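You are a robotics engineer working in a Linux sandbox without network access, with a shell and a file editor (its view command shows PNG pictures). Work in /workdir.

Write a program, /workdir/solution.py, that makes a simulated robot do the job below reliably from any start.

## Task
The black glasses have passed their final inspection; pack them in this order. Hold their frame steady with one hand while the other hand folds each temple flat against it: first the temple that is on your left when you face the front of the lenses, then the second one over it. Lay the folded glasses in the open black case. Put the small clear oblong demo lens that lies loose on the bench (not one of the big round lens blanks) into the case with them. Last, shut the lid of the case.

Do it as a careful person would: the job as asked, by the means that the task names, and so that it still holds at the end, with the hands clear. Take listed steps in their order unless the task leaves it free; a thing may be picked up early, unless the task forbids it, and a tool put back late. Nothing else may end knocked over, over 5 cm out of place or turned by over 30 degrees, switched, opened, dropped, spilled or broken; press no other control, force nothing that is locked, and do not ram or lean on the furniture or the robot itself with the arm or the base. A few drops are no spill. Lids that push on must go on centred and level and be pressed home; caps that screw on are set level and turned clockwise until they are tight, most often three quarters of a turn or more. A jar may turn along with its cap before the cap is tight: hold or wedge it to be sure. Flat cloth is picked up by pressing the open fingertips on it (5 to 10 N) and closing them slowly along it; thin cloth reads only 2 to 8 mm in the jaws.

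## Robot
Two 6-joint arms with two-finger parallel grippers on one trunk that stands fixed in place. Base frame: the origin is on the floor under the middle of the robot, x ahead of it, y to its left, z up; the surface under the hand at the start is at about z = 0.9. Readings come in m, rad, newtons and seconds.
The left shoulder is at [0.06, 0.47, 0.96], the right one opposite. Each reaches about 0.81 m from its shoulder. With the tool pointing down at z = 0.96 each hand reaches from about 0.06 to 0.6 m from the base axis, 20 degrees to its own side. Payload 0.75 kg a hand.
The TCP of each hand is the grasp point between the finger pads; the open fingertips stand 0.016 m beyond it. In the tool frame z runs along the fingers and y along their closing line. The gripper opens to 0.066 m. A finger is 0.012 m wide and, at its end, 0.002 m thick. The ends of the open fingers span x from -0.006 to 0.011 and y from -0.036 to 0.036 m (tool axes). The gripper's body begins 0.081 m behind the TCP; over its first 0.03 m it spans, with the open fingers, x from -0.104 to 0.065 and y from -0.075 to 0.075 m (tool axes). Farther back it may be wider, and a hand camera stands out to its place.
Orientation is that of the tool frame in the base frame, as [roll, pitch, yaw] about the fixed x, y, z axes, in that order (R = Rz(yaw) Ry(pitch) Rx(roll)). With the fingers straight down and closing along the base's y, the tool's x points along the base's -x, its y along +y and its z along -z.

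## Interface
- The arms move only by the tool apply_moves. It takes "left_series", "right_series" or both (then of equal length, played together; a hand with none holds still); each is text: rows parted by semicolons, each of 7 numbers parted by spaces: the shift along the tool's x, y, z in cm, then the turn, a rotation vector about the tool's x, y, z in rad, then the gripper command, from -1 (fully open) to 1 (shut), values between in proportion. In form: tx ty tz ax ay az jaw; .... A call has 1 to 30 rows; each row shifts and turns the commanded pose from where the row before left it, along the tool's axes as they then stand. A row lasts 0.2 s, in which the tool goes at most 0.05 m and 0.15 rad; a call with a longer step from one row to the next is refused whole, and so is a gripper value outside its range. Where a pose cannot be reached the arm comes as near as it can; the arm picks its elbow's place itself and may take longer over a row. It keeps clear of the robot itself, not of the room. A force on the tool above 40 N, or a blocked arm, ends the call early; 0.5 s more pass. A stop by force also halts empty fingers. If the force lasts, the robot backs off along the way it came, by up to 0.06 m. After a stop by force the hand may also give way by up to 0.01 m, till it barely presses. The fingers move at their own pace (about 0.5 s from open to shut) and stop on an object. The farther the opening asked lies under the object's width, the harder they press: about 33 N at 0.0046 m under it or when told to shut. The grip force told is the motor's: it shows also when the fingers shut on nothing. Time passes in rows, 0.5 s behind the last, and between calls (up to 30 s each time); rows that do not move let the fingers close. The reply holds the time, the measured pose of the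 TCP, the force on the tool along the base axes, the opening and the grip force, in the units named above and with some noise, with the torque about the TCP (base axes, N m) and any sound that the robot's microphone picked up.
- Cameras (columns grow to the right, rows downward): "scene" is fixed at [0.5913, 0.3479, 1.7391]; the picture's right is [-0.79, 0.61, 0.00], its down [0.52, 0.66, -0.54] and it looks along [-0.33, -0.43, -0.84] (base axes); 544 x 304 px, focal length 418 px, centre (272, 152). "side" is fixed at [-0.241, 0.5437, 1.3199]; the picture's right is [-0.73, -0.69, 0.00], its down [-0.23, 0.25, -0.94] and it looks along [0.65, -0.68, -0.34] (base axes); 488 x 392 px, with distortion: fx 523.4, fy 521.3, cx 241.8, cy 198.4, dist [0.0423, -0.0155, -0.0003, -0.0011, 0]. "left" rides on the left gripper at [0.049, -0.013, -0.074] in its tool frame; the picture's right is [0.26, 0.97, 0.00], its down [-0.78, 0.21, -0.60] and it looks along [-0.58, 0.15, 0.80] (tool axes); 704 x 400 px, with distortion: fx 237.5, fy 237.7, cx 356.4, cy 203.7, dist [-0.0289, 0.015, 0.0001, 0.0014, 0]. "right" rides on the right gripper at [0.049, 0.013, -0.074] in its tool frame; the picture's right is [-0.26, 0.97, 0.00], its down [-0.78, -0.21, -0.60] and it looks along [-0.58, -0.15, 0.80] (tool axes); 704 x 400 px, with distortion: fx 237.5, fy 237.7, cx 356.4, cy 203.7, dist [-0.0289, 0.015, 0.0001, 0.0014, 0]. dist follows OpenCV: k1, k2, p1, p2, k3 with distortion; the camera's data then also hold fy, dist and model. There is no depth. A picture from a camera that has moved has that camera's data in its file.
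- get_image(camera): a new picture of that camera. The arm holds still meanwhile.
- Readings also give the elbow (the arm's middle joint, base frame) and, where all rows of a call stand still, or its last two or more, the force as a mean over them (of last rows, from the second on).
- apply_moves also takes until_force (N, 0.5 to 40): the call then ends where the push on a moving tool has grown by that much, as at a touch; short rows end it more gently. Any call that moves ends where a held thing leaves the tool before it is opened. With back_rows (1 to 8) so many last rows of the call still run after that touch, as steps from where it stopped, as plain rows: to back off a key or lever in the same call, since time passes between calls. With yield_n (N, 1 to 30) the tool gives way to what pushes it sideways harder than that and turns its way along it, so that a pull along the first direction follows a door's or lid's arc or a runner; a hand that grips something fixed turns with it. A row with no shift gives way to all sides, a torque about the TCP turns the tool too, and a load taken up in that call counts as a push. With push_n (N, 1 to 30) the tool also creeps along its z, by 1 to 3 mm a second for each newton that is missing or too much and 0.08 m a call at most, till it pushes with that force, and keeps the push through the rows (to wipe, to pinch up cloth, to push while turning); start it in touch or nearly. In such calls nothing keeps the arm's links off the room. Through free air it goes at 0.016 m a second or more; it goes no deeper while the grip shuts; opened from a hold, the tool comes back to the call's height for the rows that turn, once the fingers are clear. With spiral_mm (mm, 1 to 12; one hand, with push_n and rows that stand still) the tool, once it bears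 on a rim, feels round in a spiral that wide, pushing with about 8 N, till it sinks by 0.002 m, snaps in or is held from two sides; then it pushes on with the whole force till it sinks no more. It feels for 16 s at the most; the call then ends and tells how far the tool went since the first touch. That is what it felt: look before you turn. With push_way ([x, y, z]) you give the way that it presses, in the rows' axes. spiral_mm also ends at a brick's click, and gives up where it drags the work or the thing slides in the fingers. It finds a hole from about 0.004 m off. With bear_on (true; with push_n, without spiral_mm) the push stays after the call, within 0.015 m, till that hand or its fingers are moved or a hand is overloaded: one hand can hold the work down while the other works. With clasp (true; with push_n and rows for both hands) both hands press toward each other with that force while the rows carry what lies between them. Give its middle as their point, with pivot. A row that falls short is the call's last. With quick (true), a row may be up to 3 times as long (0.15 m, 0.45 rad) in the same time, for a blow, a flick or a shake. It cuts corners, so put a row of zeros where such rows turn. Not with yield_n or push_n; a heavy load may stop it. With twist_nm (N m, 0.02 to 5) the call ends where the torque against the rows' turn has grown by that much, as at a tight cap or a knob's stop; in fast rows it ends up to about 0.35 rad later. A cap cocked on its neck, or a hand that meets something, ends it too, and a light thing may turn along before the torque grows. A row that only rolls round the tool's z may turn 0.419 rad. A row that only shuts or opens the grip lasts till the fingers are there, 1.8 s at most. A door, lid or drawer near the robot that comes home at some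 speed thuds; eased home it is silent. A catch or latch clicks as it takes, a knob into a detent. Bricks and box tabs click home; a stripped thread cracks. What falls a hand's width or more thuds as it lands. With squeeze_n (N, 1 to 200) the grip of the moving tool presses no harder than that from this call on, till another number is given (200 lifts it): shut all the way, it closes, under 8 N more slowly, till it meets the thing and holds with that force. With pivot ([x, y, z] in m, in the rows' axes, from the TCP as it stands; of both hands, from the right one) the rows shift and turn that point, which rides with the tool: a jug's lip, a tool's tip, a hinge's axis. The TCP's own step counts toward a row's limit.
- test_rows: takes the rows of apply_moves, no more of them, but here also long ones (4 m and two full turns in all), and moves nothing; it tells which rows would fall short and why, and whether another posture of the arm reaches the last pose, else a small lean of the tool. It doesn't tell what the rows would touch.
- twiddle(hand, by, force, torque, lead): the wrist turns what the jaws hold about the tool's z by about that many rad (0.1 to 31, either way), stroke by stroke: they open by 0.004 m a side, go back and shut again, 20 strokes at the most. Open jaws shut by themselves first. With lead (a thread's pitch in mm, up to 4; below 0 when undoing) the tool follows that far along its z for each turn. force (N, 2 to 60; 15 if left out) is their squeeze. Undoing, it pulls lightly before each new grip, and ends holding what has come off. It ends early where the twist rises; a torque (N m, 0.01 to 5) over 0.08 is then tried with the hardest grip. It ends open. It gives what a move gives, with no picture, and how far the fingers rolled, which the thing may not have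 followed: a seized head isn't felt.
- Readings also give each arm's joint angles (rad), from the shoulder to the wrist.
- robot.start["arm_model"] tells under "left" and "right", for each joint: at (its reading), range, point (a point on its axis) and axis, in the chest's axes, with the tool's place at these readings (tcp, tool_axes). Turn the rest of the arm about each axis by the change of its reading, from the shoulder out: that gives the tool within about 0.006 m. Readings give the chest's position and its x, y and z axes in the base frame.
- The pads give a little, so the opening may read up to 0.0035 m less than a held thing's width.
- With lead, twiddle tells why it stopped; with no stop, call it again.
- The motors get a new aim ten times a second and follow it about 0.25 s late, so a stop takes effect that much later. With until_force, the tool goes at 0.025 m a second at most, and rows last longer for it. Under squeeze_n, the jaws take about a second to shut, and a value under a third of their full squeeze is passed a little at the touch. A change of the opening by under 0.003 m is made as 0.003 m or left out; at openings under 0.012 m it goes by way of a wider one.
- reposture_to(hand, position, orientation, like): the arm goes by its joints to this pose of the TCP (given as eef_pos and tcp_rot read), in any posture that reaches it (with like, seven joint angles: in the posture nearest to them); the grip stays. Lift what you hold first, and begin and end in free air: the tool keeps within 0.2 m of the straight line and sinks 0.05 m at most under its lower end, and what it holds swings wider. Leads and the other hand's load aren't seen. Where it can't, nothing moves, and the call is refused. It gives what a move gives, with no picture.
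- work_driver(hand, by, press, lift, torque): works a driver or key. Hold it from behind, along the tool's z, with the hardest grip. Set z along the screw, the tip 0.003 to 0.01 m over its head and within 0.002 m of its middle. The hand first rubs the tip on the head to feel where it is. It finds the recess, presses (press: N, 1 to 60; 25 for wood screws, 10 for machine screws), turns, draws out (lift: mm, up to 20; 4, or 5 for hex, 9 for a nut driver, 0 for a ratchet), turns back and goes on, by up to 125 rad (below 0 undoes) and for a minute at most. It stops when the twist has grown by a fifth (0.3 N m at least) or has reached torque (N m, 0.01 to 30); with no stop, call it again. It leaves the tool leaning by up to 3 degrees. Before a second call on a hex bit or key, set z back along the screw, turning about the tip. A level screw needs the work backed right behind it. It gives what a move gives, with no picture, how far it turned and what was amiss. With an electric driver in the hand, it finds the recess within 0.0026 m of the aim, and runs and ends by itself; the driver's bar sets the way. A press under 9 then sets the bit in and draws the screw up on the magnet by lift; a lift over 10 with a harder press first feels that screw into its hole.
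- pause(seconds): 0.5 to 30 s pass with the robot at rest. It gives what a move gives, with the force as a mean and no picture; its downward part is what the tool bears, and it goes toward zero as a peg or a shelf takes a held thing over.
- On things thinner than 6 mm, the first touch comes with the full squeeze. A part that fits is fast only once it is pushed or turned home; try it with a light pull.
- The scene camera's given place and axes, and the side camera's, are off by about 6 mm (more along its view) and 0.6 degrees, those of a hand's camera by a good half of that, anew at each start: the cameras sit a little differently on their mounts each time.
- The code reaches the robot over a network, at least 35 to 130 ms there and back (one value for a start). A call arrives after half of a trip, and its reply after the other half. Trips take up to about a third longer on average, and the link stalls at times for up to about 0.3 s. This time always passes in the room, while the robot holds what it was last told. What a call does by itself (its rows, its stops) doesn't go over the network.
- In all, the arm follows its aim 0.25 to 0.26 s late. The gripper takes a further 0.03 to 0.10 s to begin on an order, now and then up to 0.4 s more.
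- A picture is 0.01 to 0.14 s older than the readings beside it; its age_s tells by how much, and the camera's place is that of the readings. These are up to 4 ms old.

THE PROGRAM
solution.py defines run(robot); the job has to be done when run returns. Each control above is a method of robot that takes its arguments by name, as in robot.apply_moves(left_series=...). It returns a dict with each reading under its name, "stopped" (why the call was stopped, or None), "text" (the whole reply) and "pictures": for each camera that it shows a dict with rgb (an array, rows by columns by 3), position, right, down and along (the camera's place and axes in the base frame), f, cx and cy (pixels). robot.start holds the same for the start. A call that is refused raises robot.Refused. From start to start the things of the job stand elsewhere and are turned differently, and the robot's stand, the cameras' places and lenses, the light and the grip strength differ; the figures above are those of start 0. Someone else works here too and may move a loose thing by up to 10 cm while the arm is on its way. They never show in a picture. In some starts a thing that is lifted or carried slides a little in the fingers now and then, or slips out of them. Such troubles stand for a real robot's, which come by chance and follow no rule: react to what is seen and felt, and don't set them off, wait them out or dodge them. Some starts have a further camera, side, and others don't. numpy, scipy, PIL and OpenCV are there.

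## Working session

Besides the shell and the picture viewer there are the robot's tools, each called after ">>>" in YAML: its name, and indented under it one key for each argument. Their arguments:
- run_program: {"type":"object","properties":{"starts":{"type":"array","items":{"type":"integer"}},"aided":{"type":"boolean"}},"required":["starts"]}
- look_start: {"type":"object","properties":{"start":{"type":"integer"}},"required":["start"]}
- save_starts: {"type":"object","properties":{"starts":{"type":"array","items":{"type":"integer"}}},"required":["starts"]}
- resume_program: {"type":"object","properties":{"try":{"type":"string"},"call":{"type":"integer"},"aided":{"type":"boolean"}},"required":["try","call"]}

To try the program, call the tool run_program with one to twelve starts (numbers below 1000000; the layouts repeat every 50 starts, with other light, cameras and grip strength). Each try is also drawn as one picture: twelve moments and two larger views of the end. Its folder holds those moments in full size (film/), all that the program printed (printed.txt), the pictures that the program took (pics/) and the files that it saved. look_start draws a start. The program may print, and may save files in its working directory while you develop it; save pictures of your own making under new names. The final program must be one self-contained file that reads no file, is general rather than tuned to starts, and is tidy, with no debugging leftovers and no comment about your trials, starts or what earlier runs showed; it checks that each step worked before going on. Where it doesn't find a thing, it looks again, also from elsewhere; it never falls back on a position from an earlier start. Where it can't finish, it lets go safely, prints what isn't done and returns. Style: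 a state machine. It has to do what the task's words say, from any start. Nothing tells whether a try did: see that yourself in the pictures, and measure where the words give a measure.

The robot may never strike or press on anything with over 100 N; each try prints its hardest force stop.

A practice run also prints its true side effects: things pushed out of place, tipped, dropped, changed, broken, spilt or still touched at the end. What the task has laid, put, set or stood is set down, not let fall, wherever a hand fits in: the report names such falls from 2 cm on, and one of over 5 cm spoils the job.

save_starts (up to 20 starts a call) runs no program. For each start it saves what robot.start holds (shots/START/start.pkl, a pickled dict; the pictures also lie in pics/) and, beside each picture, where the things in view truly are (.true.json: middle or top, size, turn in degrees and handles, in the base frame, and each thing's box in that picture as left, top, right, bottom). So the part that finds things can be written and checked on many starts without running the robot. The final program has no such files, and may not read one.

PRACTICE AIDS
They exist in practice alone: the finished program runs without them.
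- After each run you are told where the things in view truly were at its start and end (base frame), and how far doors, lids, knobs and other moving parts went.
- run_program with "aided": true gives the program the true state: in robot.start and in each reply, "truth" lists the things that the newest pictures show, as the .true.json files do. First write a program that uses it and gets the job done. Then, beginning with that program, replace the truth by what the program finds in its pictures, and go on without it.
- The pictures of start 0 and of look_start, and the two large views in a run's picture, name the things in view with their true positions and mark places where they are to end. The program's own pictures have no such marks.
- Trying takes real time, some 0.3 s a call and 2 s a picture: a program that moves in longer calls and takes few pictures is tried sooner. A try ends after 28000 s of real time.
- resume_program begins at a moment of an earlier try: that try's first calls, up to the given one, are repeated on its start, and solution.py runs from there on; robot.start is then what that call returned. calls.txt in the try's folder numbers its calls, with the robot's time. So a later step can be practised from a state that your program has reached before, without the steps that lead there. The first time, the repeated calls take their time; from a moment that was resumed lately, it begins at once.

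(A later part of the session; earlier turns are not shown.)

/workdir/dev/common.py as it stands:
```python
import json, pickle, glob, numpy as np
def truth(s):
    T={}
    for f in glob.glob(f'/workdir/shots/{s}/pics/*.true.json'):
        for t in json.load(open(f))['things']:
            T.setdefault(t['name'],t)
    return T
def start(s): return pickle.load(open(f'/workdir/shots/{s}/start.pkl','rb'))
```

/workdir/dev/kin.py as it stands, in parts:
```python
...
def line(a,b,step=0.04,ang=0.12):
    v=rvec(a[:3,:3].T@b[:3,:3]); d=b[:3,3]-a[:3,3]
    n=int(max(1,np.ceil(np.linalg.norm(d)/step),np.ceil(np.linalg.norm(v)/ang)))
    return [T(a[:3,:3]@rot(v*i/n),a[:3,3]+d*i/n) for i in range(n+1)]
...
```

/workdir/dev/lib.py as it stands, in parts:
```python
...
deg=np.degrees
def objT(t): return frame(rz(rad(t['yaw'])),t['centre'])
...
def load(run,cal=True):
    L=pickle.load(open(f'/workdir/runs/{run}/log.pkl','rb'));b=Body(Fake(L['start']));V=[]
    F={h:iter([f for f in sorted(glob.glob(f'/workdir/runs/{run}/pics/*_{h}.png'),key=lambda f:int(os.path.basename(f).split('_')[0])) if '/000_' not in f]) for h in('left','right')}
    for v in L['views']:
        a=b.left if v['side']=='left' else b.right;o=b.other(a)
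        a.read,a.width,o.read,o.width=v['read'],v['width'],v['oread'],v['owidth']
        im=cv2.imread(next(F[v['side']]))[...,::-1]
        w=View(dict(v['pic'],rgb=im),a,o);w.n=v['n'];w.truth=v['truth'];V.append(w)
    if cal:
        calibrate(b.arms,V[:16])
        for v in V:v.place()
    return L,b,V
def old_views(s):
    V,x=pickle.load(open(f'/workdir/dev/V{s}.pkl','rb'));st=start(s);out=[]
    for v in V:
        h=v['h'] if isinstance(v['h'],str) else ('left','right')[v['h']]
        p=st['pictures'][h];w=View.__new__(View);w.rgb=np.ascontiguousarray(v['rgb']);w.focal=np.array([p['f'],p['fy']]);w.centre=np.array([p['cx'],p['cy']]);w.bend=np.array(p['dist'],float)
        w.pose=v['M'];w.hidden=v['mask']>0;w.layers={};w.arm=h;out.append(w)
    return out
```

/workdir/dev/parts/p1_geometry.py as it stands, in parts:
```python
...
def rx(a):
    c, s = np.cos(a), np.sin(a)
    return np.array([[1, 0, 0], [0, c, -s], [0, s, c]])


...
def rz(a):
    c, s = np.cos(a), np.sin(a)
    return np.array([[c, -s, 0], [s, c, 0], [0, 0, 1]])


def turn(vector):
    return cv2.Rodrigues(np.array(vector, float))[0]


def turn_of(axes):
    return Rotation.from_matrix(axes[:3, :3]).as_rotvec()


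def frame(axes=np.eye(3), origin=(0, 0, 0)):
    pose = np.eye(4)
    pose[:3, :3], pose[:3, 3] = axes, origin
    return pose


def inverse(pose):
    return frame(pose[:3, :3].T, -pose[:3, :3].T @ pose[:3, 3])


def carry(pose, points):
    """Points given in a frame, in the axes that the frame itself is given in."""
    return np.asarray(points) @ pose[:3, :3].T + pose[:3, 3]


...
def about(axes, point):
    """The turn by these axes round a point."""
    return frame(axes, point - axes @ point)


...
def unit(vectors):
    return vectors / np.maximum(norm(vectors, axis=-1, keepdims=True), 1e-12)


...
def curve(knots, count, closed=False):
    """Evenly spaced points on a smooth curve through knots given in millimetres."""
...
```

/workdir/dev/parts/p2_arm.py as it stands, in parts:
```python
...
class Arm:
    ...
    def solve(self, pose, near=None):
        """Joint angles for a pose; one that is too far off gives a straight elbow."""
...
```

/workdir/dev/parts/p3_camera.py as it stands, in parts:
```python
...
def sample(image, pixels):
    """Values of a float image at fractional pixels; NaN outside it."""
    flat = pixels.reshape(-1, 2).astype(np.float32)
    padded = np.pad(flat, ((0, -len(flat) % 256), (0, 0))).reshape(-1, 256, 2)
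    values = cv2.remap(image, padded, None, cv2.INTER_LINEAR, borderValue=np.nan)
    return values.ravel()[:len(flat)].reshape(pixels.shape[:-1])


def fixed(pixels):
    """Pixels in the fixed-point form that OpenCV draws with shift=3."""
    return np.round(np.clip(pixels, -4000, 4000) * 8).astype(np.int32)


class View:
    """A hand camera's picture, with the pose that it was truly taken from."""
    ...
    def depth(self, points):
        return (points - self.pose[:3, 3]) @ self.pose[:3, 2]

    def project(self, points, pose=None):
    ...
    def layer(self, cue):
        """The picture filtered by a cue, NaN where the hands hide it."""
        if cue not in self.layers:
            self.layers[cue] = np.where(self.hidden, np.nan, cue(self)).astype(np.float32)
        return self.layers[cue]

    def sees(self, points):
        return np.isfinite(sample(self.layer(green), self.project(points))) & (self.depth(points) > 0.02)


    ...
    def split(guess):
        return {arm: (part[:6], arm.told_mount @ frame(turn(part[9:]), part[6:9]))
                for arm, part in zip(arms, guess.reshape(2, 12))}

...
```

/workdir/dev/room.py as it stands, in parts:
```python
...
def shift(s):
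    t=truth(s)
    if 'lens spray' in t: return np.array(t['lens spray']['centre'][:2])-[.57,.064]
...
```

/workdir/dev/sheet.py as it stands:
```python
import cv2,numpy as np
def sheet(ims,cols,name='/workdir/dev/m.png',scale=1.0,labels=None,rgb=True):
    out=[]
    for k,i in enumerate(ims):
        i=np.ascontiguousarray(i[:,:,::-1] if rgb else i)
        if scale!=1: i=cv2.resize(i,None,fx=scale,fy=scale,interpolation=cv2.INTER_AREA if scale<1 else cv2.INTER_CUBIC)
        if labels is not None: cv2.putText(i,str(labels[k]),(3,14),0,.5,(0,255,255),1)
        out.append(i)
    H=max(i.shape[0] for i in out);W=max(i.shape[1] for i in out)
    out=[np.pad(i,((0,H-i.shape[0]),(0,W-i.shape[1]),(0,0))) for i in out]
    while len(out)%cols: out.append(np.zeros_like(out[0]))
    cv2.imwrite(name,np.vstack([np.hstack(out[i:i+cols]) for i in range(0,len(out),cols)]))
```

View /workdir/dev/m.png

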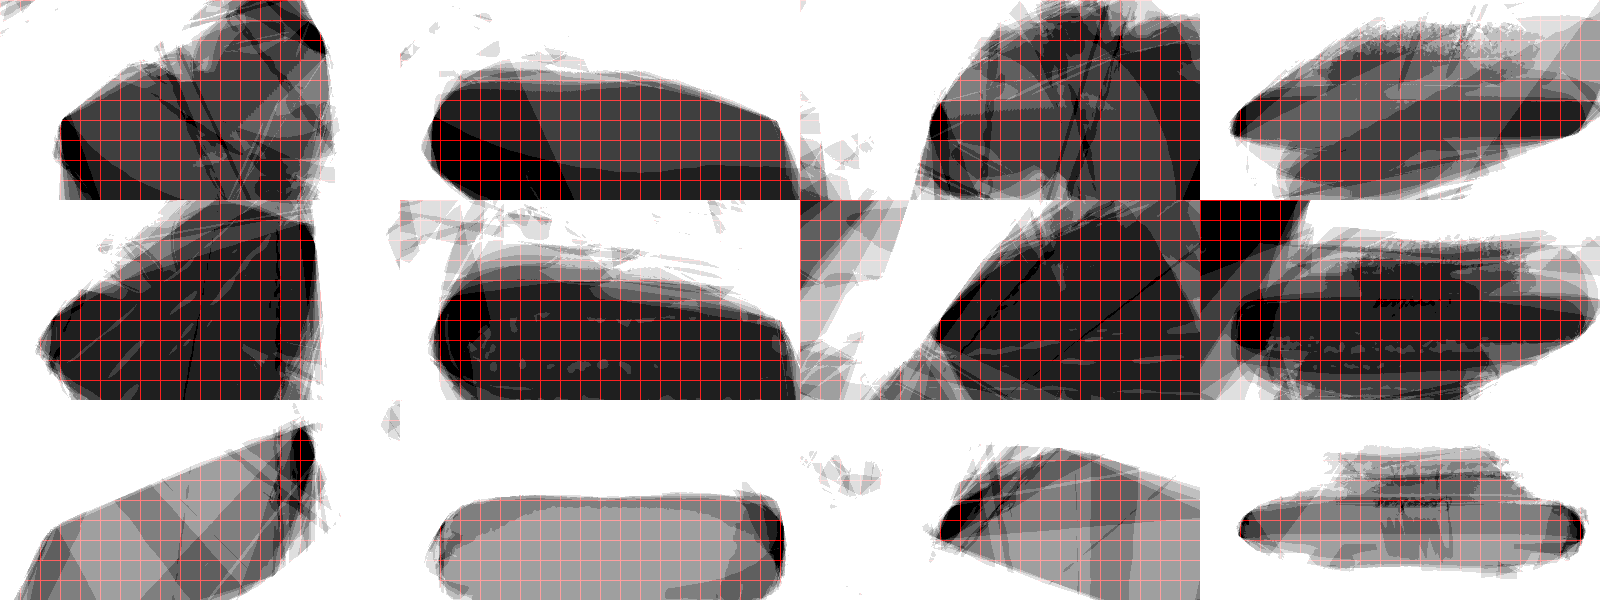

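```bash
cd /workdir/dev; cat > parts/p5_things.py <<'EOF'


# ---------------------------------------------------------------- the things, and fitting them to pictures

class Thing:
    """A known shape with a pose and hinge angles. In the pictures, its cue is lower than around it."""

    def __init__(self, pose, angles=()):
        self.pose, self.angles = pose, np.array(angles, float)
        self.support, self.probes = 0.0, 0

    def points(self):
        return carry(self.pose, self.shape())

    def changed(self, by):
        """A copy that is shifted, turned about its middle and bent at its hinges."""
        pose = frame(turn(by[3:6]) @ self.pose[:3, :3], self.pose[:3, 3] + by[:3])
        return type(self)(pose, self.angles + by[6:])

    def placed(self, pose):
        return type(self)(pose, self.angles)

    def wire_edges(self, view, pixels, strands, girth):
        """Both edges of thin parts: point numbers, outward normals, half widths in pixels."""
        index = np.concatenate(strands)
        along = unit(np.vstack([np.gradient(pixels[strand], axis=0) for strand in strands]))
        normal = along[:, ::-1] * [1, -1]
        across = normal @ view.pose[:3, :2].T @ self.pose[:3, :3]
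        half = norm(across * girth, axis=1) * view.focal[0] / np.maximum(view.depth(self.points()[index]), 0.02)
        return np.tile(index, 2), np.vstack([normal, -normal]), np.tile(half, 2)

    def feel(self, view, shifts):
        """For the shape's edges in view: how well the picture shows an edge at each sideways shift."""
        points = self.points()
        pixels = view.project(points)
        index, normal, half = self.edges(view, pixels)
        seen = view.sees(points[index])
        index, normal, half = index[seen], normal[seen], half[seen, None]

        def profile(offset):
            at = pixels[index, None] + normal[:, None] * (shifts + offset)[..., None]
            return sample(view.layer(self.cue), at)

        inner = np.where(half > 0, np.maximum(half - 1.3, 0), -1.3)
        step = np.maximum(np.nan_to_num(profile(half + 1.3) - profile(inner)), 0)
        crest = (step / (ndimage.maximum_filter1d(step, 9, axis=1) + 1e-6)) ** 4
        return index, normal, np.minimum(step / self.CONTRAST, 1) ** 2 * crest

    def judge(self, views):
        """Count the edges that are in view, and the share of them that the pictures bear out."""
        hits = np.concatenate([self.feel(view, np.arange(-4, 4.1, 0.5))[2][:, 5:-5].max(1) for view in views])
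        self.support, self.probes = hits.sum() / (len(hits) + 5), len(hits)
        return self

    def fit(self, views, spread, reach=14):
        """The thing moved, within a spread for each freedom, until its edges lie on those pictured."""
        spread = np.array(spread, float)
        by = np.zeros(len(spread))
        for span in (reach, max(reach / 2, 5), 4):
            shifts = np.arange(-span, span + 0.1, 0.5)
            now = self.changed(by)
            nudged = np.array([self.changed(by + nudge).points() for nudge in np.diag(spread * 0.01)])
            slopes, edges = [], []
            for view in views:
                index, normal, edge = now.feel(view, shifts)
                moved = view.project(nudged[:, index]) - view.project(now.points()[index])
                slopes.append((moved * normal).sum(2).T / 0.01)
                edges.append(edge)
            slopes, edges = np.vstack(slopes), np.vstack(edges)
            step = np.zeros(len(spread))
            for blur in np.geomspace(span / 2, span / 6, 14):
                pull = edges * np.exp(-0.5 * ((shifts - (slopes @ step)[:, None]) / blur) ** 2)
                total = pull.sum(1) + 1e-9
                weighted = slopes.T * (total / (total + 0.6) / (1.5 + 0.5 * blur ** 2))
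                step = np.linalg.solve(weighted @ slopes + np.eye(len(spread)),
                                       weighted @ (pull @ shifts / total) - by / spread)
            by = by + step * spread
        return self.changed(by).judge(views)


def mirrored(points):
    return points * [-1, 1, 1]


class Glasses(Thing):
    """x runs along the front, y toward the temples' ends, z away from the brow line."""

    CONTRAST = 40
    RIM = curve([[9.3, -10.8], [11.9, 1.9], [15.8, 12.7], [25.3, 17.4], [39.6, 17.2], [55.6, 15.9],
                 [62.6, 7.1], [65.8, -6.6], [65.0, -14.6], [49.5, -16.7], [35.3, -16.8], [18.4, -16.5]], 32, True)
    RIM = np.column_stack([RIM[:, 0], 1.714 * RIM[:, 0] ** 2 + 0.01 * RIM[:, 1] - 0.00674, RIM[:, 1]])
    BRIDGE = np.array([[x, -0.0065, -0.0122] for x in (-0.004, 0, 0.004)])
    TEMPLE = curve([[69.2, 5.9, -13.1], [71.2, 30.4, -12.8], [72.2, 54.5, -13], [72.4, 81.1, -13.7],
                    [70.1, 103.5, -13.5], [68.2, 115.3, -9.7], [65.5, 130.1, -1.3], [62.9, 143.1, 5.9]], 24)
    HINGE = np.array([0.067, 0.0055, -0.013])
    STRANDS = np.split(np.arange(115), [32, 64, 67, 91])
    GIRTH = np.array([[0.0018, 0.0022, 0.0018]] * 67 + [[0.0016, 0.0016, 0.0035]] * 48)

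    @staticmethod
    def cue(view):
        return 2.0 * view.rgb[..., 1] - view.rgb[..., 0]

    def shape(self):
        first, second = (carry(about(rz(angle), self.HINGE), self.TEMPLE) for angle in self.angles)
        return np.vstack([mirrored(self.RIM), self.RIM, self.BRIDGE, mirrored(first), second])

    def edges(self, view, pixels):
        return self.wire_edges(view, pixels, self.STRANDS, self.GIRTH)


class Lens(Thing):
    """The demo lens; only its pale edge shows. x runs along it."""

    CONTRAST = 22
    EDGE = np.array([[0.026 * np.sign(np.cos(a)) * abs(np.cos(a)) ** 0.7,
                      0.016 * np.sign(np.sin(a)) * abs(np.sin(a)) ** 0.7, 0] for a in np.arange(40) * np.pi / 20 + np.pi / 40])

    @staticmethod
    def cue(view):
        return view.rgb[..., 0] - 2.0 * view.rgb[..., 2]

    def shape(self):
        return self.EDGE

    def edges(self, view, pixels):
        return self.wire_edges(view, pixels, [np.arange(len(self.EDGE))], 0.0007)


class Case(Thing):
    """Two shells. x runs along them, y toward the hinge; the origin is halfway up the lower one."""

    CONTRAST = 30
    HALF = [[25, -33.2], [45, -34.5], [65, -31], [78, -22.5], [84.5, -8.5], [85, 0], [83, 13.6], [75, 24],
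            [60, 31], [40, 34.5]]
    RIM = curve([[0, -31.2]] + HALF + [[0, 35.5]] + [[-x, y] for x, y in HALF[::-1]], 56, True)
    HINGE = np.array([0, 0.038, 0.015])
    # Rings of each shell: height from the rim, and the share of the rim's length and width.
    BASE = [(0, 1, 1), (-0.008, 1, 1), (-0.016, 0.97, 0.95), (-0.024, 0.9, 0.8), (-0.03, 0.75, 0.5)]
    LID = [(0, 1, 1), (0.007, 1, 1), (0.014, 0.97, 0.95), (0.022, 0.9, 0.8), (0.028, 0.75, 0.5)]
    cue = staticmethod(green)

    def shell(self, rings):
        return np.vstack([np.column_stack([self.RIM * [x, y], np.full(len(self.RIM), self.HINGE[2] + z)])
                          for z, x, y in rings])

    def shape(self):
        return np.vstack([self.shell(self.BASE), carry(about(rx(-self.angles[0]), self.HINGE), self.shell(self.LID))])

    def edges(self, view, pixels):
        """The outline of the two shells, and the inner edge of each rim that the camera looks into."""
        points = self.points()
        shells = np.split(np.arange(len(points)), 2)
        rims = [shell[:len(self.RIM)] for shell in shells]
        shells = [shell[view.depth(points[shell]) > 0.02] for shell in shells]
        found = [(np.zeros(0, int), np.zeros((0, 2)), np.zeros(0))]
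        if min(map(len, shells)) < 60:
            return found[0]
        hulls = [shell[cv2.convexHull(pixels[shell].astype(np.float32), returnPoints=False)[:, 0]] for shell in shells]
        for own, other, rim, shell in zip(hulls, hulls[::-1], rims, shells):
            def outward(loop):
                normal = unit(np.roll(pixels[loop], -1, 0) - np.roll(pixels[loop], 1, 0))[:, ::-1] * [1, -1]
                return normal * np.sign((normal * (pixels[loop] - pixels[loop].mean(0))).sum())

            def free(loop):
                cover = pixels[other].astype(np.float32)
                return np.array([cv2.pointPolygonTest(cover, tuple(p), True) < -2 for p in pixels[loop]])

            found.append((own[free(own)], outward(own)[free(own)], np.zeros(free(own).sum())))
            middle = points[rim].mean(0)
            if unit(middle - points[shell].mean(0)) @ unit(view.pose[:3, 3] - middle) > 0.35:
                half = 0.0012 * view.focal[0] / np.maximum(view.depth(points[rim]), 0.02)
                found.append((rim[free(rim)], -outward(rim)[free(rim)], half[free(rim)]))
        return [np.concatenate(column) for column in zip(*found)]
EOF
cat >> lib.py <<'EOF'
def overlay(thing,v,scale=2,pad=25,color=True):
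    P=thing.points();px=v.project(P);idx,n,half=thing.edges(v,px);ok=v.sees(P[idx]);im=cv2.resize(v.rgb,None,fx=scale,fy=scale,interpolation=cv2.INTER_CUBIC)
    if ok.sum()<3: return None
    hit=thing.feel(v,np.arange(-4,4.1,.5))[2][:,5:-5].max(1);q=(px[idx]+n*half[:,None])[ok]
    for p,h in zip(q,hit): cv2.circle(im,fixed((p+.5)*scale-.5).tolist(),10,(0,255,0) if h>.5 else (0,120,255),-1,shift=3)
    lo=np.maximum(q.min(0)-pad,0)*scale;hi=(q.max(0)+pad)*scale
    return im[int(lo[1]):int(hi[1]),int(lo[0]):int(hi[0])]
def gallery(ims,cols=4,size=(400,280),labels=None,name='/workdir/dev/m.png'):
    out=[]
    for i in ims:
        if i is None or i.size==0: i=np.zeros((10,10,3),np.uint8)
        f=min(size[0]/i.shape[1],size[1]/i.shape[0]);i=cv2.resize(i,None,fx=f,fy=f,interpolation=cv2.INTER_AREA if f<1 else cv2.INTER_LINEAR)[:size[1],:size[0]]
        out.append(np.pad(i,((0,size[1]-i.shape[0]),(0,size[0]-i.shape[1]),(0,0))))
    sheet(out,cols,name=name,labels=labels)
def show(t,T=None):
    T=np.eye(4) if T is None else T
    return '%s rot %s ang %s sup %.2f n %d'%(((t.pose[:3,3]-T[:3,3])*1e3).round(1),deg(turn_of(t.pose[:3,:3]@T[:3,:3].T)).round(1),deg(t.angles).round(1),t.support,t.probes)
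def runviews(run,cal):
    """views of a resumed run, calibrated by another run"""
    _,b,_=load(cal);Lg=pickle.load(open(f'/workdir/runs/{run}/log.pkl','rb'));V=[]
    F={h:iter([f for f in sorted(glob.glob(f'/workdir/runs/{run}/pics/*_{h}.png'),key=lambda f:int(os.path.basename(f).split('_')[0])) if '/000_' not in f][-sum(v['side']==h for v in Lg['views']):]) for h in('left','right')}
    for v in Lg['views']:
        a=b.left if v['side']=='left' else b.right;o=b.other(a)
        a.read,a.width,o.read,o.width=v['read'],v['width'],v['oread'],v['owidth']
        w=View(dict(v['pic'],rgb=cv2.imread(next(F[v['side']]))[...,::-1]),a,o);w.n=v['n'];w.truth=v['truth'];V.append(w)
    return Lg,b,V
EOF
sed -i 's/^    flat = pixels.reshape(-1, 2).astype(np.float32)\n//' parts/p3_camera.py
python3 - <<'EOF'
s=open('/workdir/dev/parts/p3_camera.py').read()
s=s.replace("padded = np.pad(flat, ((0, -len(flat) % 256), (0, 0))).reshape(-1, 256, 2)","padded = np.pad(flat, ((0, 256 - len(flat) % 256), (0, 0))).reshape(-1, 256, 2)")
open('/workdir/dev/parts/p3_camera.py','w').write(s)
EOF
cat > t_fit.py <<'EOF'
from lib import *
import time
REST=[.01,.01,.004,.02,.02,.15]
ims=[]
for s in(0,3,8):
    V=old_views(s);T=truth(s)
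    for cls,name,ang,sp,pick in((Glasses,'glasses',[0,0],[.05,.05],(5,33)),(Lens,'demo lens',[],[],(23,26)),(Case,'glasses case',[rad(138)],[.05],(42,47,52,56))):
        t0=time.time();G=objT(T[name]);t=cls(G,ang).fit(V,REST+sp);print(s,name,show(t,G),'%.1fs'%(time.time()-t0))
        if s!=3: ims+=[overlay(t,V[k]) for k in pick]
gallery(ims)
EOF
python3 t_fit.py
```

```text
0 glasses [1.  1.6 0.7] rot [-0.1  0.1  1. ] ang [ 0.3 -0.3] sup 0.76 n 7658 0.4s
0 demo lens [3.4 2.4 0.6] rot [-0.6  0.4  0.7] ang [] sup 0.60 n 1602 0.2s
0 glasses case [-1.8  3.9  2.6] rot [ 1.   0.2 -0.2] ang [140.9] sup 0.67 n 4878 0.4s
3 glasses [7.3 2.2 2.1] rot [0.  0.  0.1] ang [0.1 0.3] sup 0.75 n 7784 0.3s
3 demo lens [7.9 2.6 1.9] rot [-1.1  0.1  0.1] ang [] sup 0.56 n 1968 0.1s
3 glasses case [3.6 2.3 2.8] rot [0.4 0.1 0.6] ang [140.5] sup 0.62 n 3321 0.4s
8 glasses [-2.2  0.8 -0.8] rot [-0.3  0.3  0.2] ang [0.2 0.1] sup 0.79 n 7110 0.2s
8 demo lens [-1.8  1.   0.2] rot [-0.2 -0.2  0.4] ang [] sup 0.62 n 1454 0.1s
8 glasses case [-5.9  2.   0.3] rot [-0.4 -0.   0.1] ang [139.9] sup 0.63 n 3471 0.4s
```

View /workdir/dev/m.png

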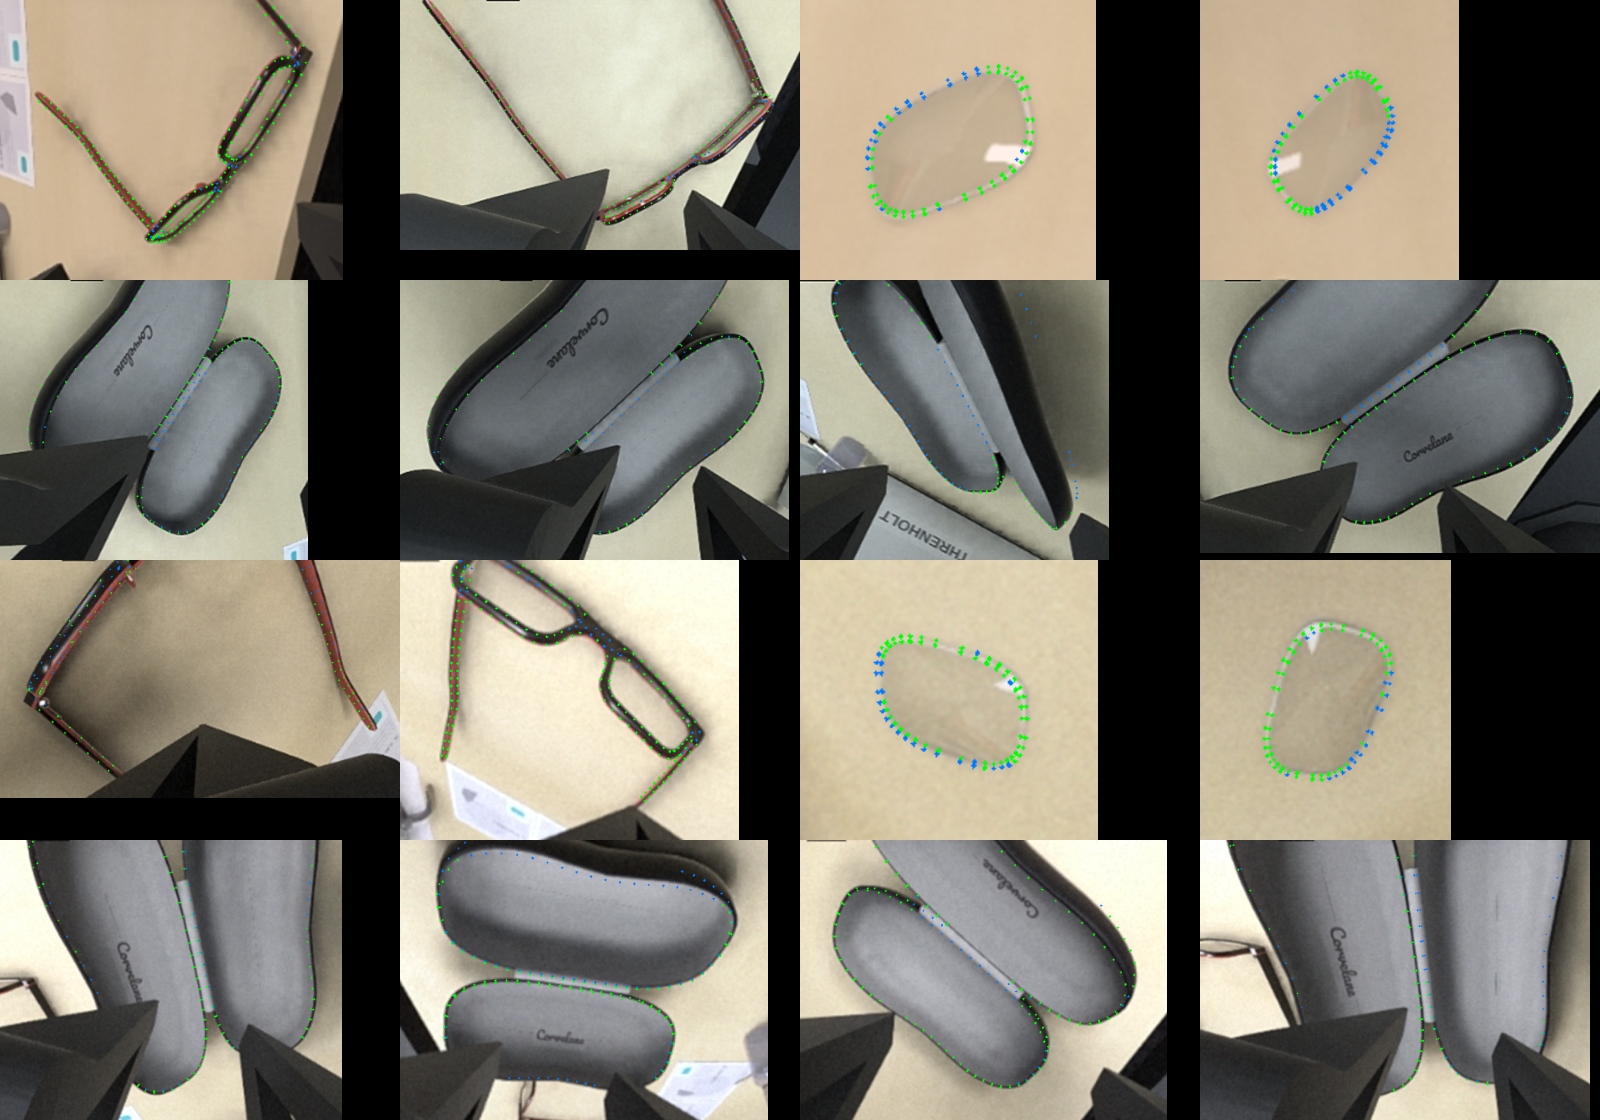

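```bash
cd /workdir/dev; cat > fit_case.py <<'EOF'
from lib import *
import copy
REST=[.01,.01,.004,.02,.02,.15]
A=np.arange(56)*2*np.pi/56
K0=np.array([[0,-31.2]]+Case.HALF+[[0,35.5]],float)
HB=[0,-.008,-.016,-.024,-.03];HL=[0,.007,.014,.021,.027]
def build(p):
    K=K0+np.c_[np.r_[0,p[0:10],0],p[10:22]]
    rim=curve(K.tolist()+[[-x,y] for x,y in K[-2:0:-1].tolist()],56,True)
    base=[(h,1+a,1+b) for h,a,b in zip(HB,np.r_[0,p[22:26]]+[0,0,-.03,-.1,-.25],np.r_[0,p[26:30]]+[0,0,-.05,-.2,-.5])]
    lid=[(h,1+a,1+b) for h,a,b in zip(HL,p[30:35]+[0,0,-.05,-.15,-.35],p[35:40]+[0,-.03,-.12,-.3,-.6])]
    return K,rim,base,lid,np.array([0,.038+p[40],.015+p[41]])
SP=np.r_[[.5]*10,[1]*12,[.04]*8,[.04]*10,.002,.002]
class Free(Case):
    def shape(s):
        K,s.RIM,B,Ld,hg=build(s.angles[1:]);return np.vstack([s.shell(B),carry(about(rx(-s.angles[0]),hg),s.shell(Ld))])
sets=[(old_views(s),objT(truth(s)['glasses case'])) for s in(0,3,8)]
_,b,V=runviews('011_start0','007_start0');sets.append((V[:10],objT(truth(0)['glasses case'])))
_,b,V=runviews('009_start0','007_start0');sets.append((V[4:],objT(truth(0)['glasses case'])))
p=np.zeros(42)
for it in range(8):
    K,rim,B,Ld,hg=build(p);W=[]
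    class Fix(Case):
        RIM=rim;BASE=B;LID=Ld
        def shape(s): return np.vstack([s.shell(B),carry(about(rx(-s.angles[0]),hg),s.shell(Ld))])
    for V,C in sets:
        t=Fix(C,[rad(138)]).fit(V,REST+[1e-4])
        if it in(0,7):print(show(t,C),(inverse(C)@t.pose)[:3,3]*1e3)
        for v in V:
            w=copy.copy(v);w.pose=inverse(t.pose)@v.pose;W.append(w)
    p=Free(np.eye(4),np.r_[rad(138),p]).fit(W,np.r_[[1e-6]*7,SP],reach=10).angles[1:]
K,rim,B,Ld,hg=build(p);print(K.round(1).tolist(),np.round(B,3).tolist(),np.round(Ld,3).tolist(),hg,rim.min(0),rim.max(0),sep='\n')
ims=[]
for V,C in sets[:4]:
    t=Fix(C,[rad(138)]).fit(V,REST+[1e-4]);ims+=[overlay(t,V[k]) for k in((42,47,52,56) if len(V)>20 else(0,4,8,9))]
gallery(ims)
EOF
python3 fit_case.py
```

```text
[-1.8  3.7  2.6] rot [ 0.1 -0.8 -0.2] ang [138.] sup 0.66 n 4859 [1.4281 3.9088 2.5639]
[3.6 2.3 3.2] rot [-0.9 -1.2  0.6] ang [138.] sup 0.60 n 3400 [ 4.1241 -1.074   3.1578]
[-5.8  2.2  0.3] rot [ 0.6 -0.2  0.1] ang [138.] sup 0.63 n 3485 [ 6.1384 -0.9998  0.335 ]
[-2.3  5.5  5. ] rot [-0.2 -0.8 -0.1] ang [138.] sup 0.66 n 619 [2.3774 5.4579 4.9503]
[-0.5  4.1  5.1] rot [-1.  -0.6  0.5] ang [138.] sup 0.66 n 541 [2.5963 3.2124 5.1485]
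[-1.6  4.2  1.4] rot [ 0.  -0.4 -0.2] ang [138.] sup 0.77 n 4835 [1.8666 4.079  1.4439]
[3.5 2.4 1.8] rot [-0.3 -0.4  0.6] ang [138.] sup 0.71 n 3379 [ 4.1089 -0.9368  1.8267]
[-5.5  2.  -1.3] rot [ 0.2 -0.1 -0. ] ang [138.] sup 0.71 n 3440 [ 5.821  -0.9529 -1.315 ]
[-2.3  6.1  3.5] rot [-0.1  0.  -0.1] ang [138.] sup 0.70 n 627 [2.8083 5.8466 3.4761]
[-0.9  4.8  3.2] rot [-0.5 -0.6  0.4] ang [138.] sup 0.78 n 545 [2.8173 3.9724 3.188 ]
[[0.0, -32.6], [24.4, -34.5], [45.7, -35.7], [64.4, -32.4], [79.5, -23.5], [85.0, -11.1], [85.5, 1.0], [83.7, 12.9], [75.0, 24.0], [59.4, 30.9], [40.4, 33.8], [0.0, 34.6]]
[[0.0, 1.0, 1.0], [-0.008, 1.01, 1.02], [-0.016, 1.007, 0.969], [-0.024, 0.97, 0.929], [-0.03, 0.963, 0.67]]
[[0.0, 0.995, 1.016], [0.007, 0.998, 1.012], [0.014, 0.961, 0.936], [0.021, 0.674, 0.491], [0.027, 0.387, 0.148]]
[0.     0.0379 0.0152]
[-0.0855 -0.0357]
[0.0855 0.0346]
```

View /workdir/dev/m.png

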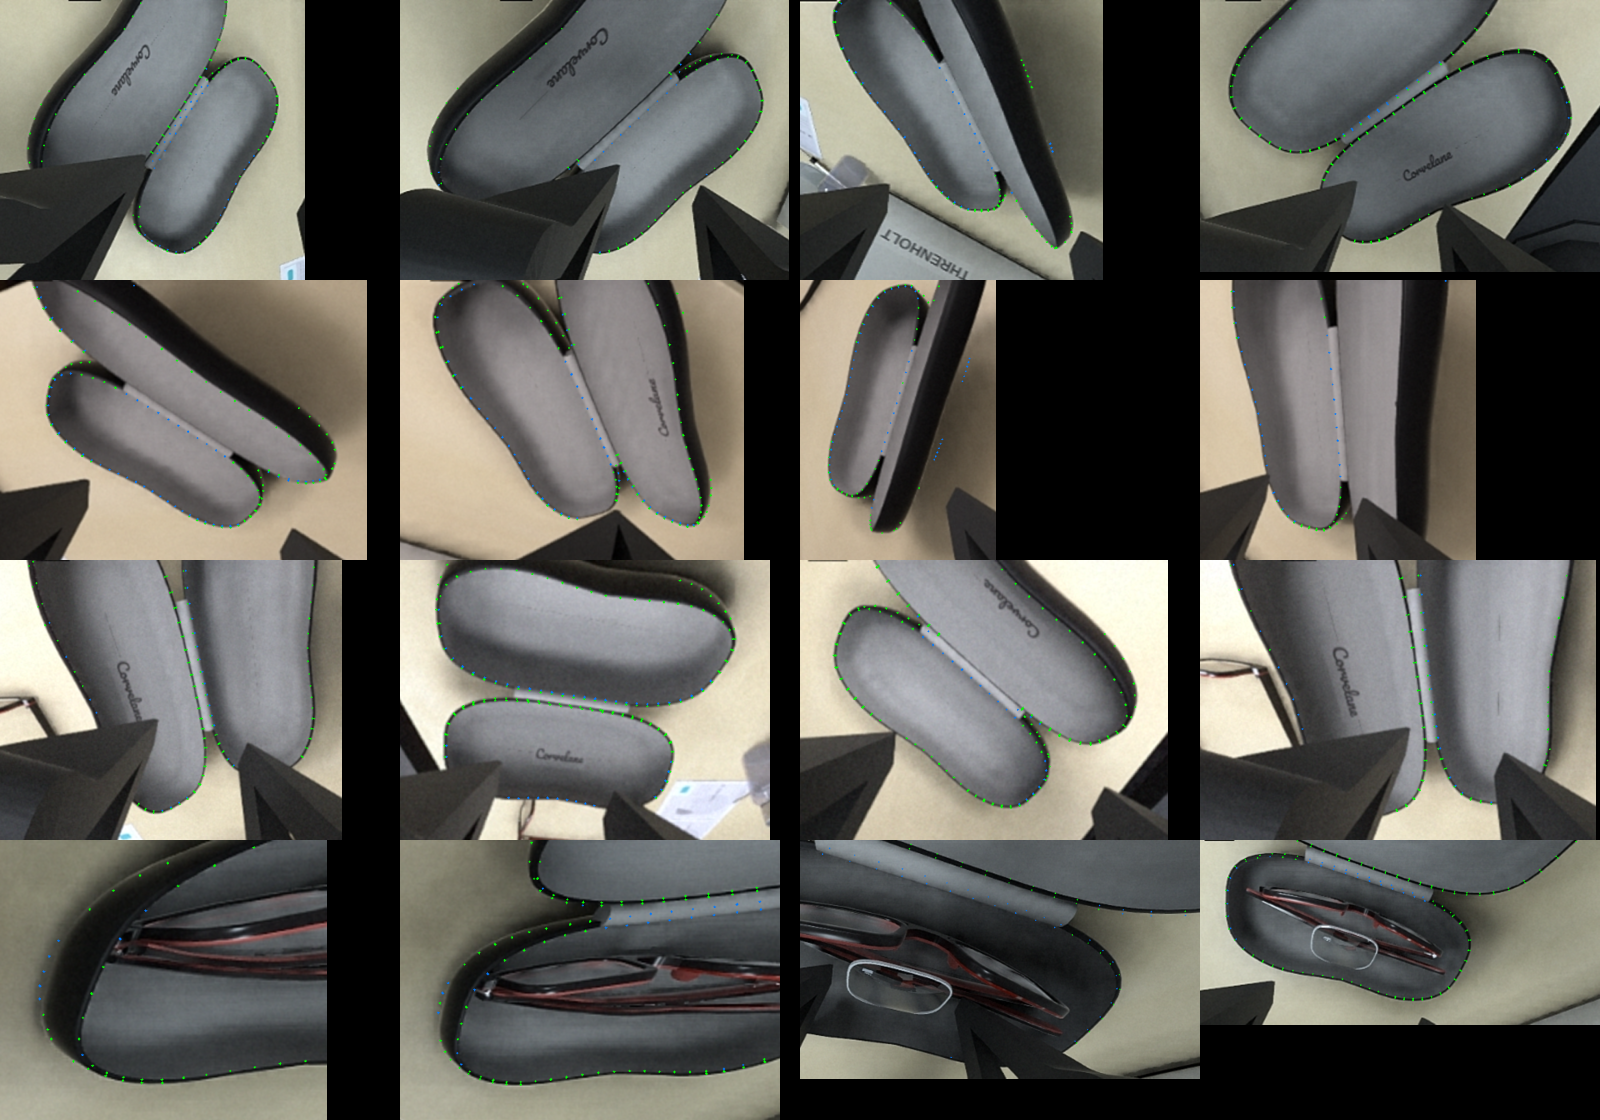

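```bash
cd /workdir/dev; python3 - <<'EOF'
s=open('parts/p5_things.py').read()
i=s.index("    HALF = [[25");j=s.index("    cue = staticmethod(green)")
s=s[:i]+'''    HALF = [[24.4, -34.5], [45.7, -35.7], [64.4, -32.4], [79.5, -23.5], [85, -11.1], [85.5, 1], [83.7, 12.9],
            [75, 24], [59.4, 30.9], [40.4, 33.8]]
    RIM = curve([[0, -32.6]] + HALF + [[0, 34.6]] + [[-x, y] for x, y in HALF[::-1]], 56, True)
    HINGE = np.array([0, 0.038, 0.015])
    # Rings of each shell: height from the rim, and the share of the rim's length and width.
    BASE = [(0, 1, 1), (-0.008, 1.01, 1.02), (-0.016, 1, 0.98), (-0.024, 0.95, 0.9), (-0.03, 0.85, 0.6)]
    LID = [(0, 1, 1.01), (0.007, 1, 1.01), (0.014, 0.96, 0.94), (0.02, 0.82, 0.66), (0.024, 0.5, 0.3)]
'''+s[j:]
open('parts/p5_things.py','w').write(s)
EOF
cat > fit_lens.py <<'EOF'
from lib import *
import copy
REST=[.01,.01,.004,.02,.02,.15]
A=np.arange(12)*np.pi/6
def build(p):
    r=1/((np.abs(np.cos(A))/25.5)**2.8+(np.abs(np.sin(A))/15.5)**2.8)**(1/2.8)
    a=np.arctan2(np.sin(A)*.65,np.cos(A));r=1/((np.abs(np.cos(a))/25.5)**2.8+(np.abs(np.sin(a))/15.5)**2.8)**(1/2.8)+p[:12]
    K=np.c_[r*np.cos(a),r*np.sin(a),p[12]*np.cos(2*a)+p[13]];return K
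class Free(Lens):
    def shape(s): return curve(build(s.angles).tolist(),40,True)
sets=[(old_views(s)[22:28],objT(truth(s)['demo lens'])) for s in(0,3,8)]
_,b,V=runviews('011_start0','007_start0');sets.append((V[:3],objT(V[0].truth['demo lens'])))
p=np.zeros(14)
for it in range(6):
    W=[]
    for V,C in sets:
        t=Free(C,p).fit(V,REST+[1e-6]*14)
        if it in(0,5):print(show(t,C)[:50],t.support)
        for v in V:
            w=copy.copy(v);w.pose=inverse(t.pose)@v.pose;W.append(w)
    p=Free(np.eye(4),p).fit(W,np.r_[[1e-6]*6,[1]*12,1,1e-3],reach=8).angles
K=build(p);print(K.round(1).tolist());c=curve(K.tolist(),40,True);print(c.min(0),c.max(0))
ims=[overlay(Free(C,p).fit(V,REST+[1e-6]*14),V[1],scale=4,pad=10) for V,C in sets]
Lg,b,V=runviews('011_start0','007_start0')
for v in V[10:24:2]+V[-2:]:
    T=[l[4] for l in Lg['log'] if l[0]==v.n+1][0] if v is not V[10] else v.truth
    C=objT(T['glasses case']);t=Case(C,[rad(T['black case lid']['now'])]).fit([v],[.005,.005,.003,.01,.01,.05,.1]);print(T['black case lid']['now'],show(t,C));ims.append(overlay(t,v))
gallery(ims)
EOF
python3 fit_lens.py
```

```text
[3.4 2.1 1.1] rot [ 0.1 -1.5  0.7] ang [-0.  0.  0 0.70168215
[7.9 2.4 2.6] rot [-0.7 -1.7  0.9] ang [-0. -0.  0 0.69028676
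[-1.8  1.2  0.2] rot [ 0.  -2.3 -2. ] ang [-0. -0. 0.6780104
[-0.5  6.3  3.6] rot [-1.  -0.4  0.4] ang [-0. -0. 0.8867878
[3.6 2.2 0.8] rot [ 0.3 -0.1  0.6] ang [-11.5  18. 0.72056526
[8.1 2.5 1.8] rot [ 0.  -0.1  0.3] ang [-11.5  18. 0.77960294
[-1.5  1.2 -0.1] rot [-0.1 -0.7 -0.3] ang [-11.5   0.701999
[-0.   5.9  2.1] rot [ 0.4 -0.1 -0. ] ang [-11.5   0.9732376
[[25.3, 0.0, 0.1], [23.8, 8.9, 0.0], [13.6, 15.4, -0.0], [0.0, 16.0, -0.1], [-13.6, 15.3, -0.0], [-23.9, 9.0, 0.0], [-25.3, 0.0, 0.1], [-24.8, -9.3, 0.0], [-13.6, -15.3, -0.0], [-0.0, -15.4, -0.1], [13.5, -15.2, -0.0], [24.8, -9.3, 0.0]]
[-0.0258 -0.0157 -0.0001] [0.0258 0.0161 0.0001]
138.0 [1.1 3.2 1.4] rot [-0.   0.1  3.3] ang [137.9] sup 0.40 n 70
134.9 [-2.8  5.3  2.1] rot [-0.   0.1 -0.7] ang [135.2] sup 0.64 n 28
111.4 [-3.8  6.8  1.4] rot [0.2 0.  0.7] ang [110.3] sup 0.85 n 43
94.6 [-3.3  7.8  1.7] rot [0.2 0.1 0.6] ang [93.6] sup 0.88 n 46
62.7 [ 4.1  1.2 -0.4] rot [-0.4 -0.3  1.6] ang [75.6] sup 0.75 n 49
0.2 [2.3 2.4 8.8] rot [0.2 0.1 0.9] ang [-9.2] sup 0.70 n 53
-0.0 [2.5 0.9 9.2] rot [0.3 0.  0.7] ang [-10.1] sup 0.65 n 54
-0.0 [2.5 0.9 9.2] rot [0.3 0.  0.7] ang [-10.1] sup 0.65 n 54
-0.0 [-2.1  6.5  2.2] rot [0.  0.  0.2] ang [0.9] sup 0.81 n 22
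```

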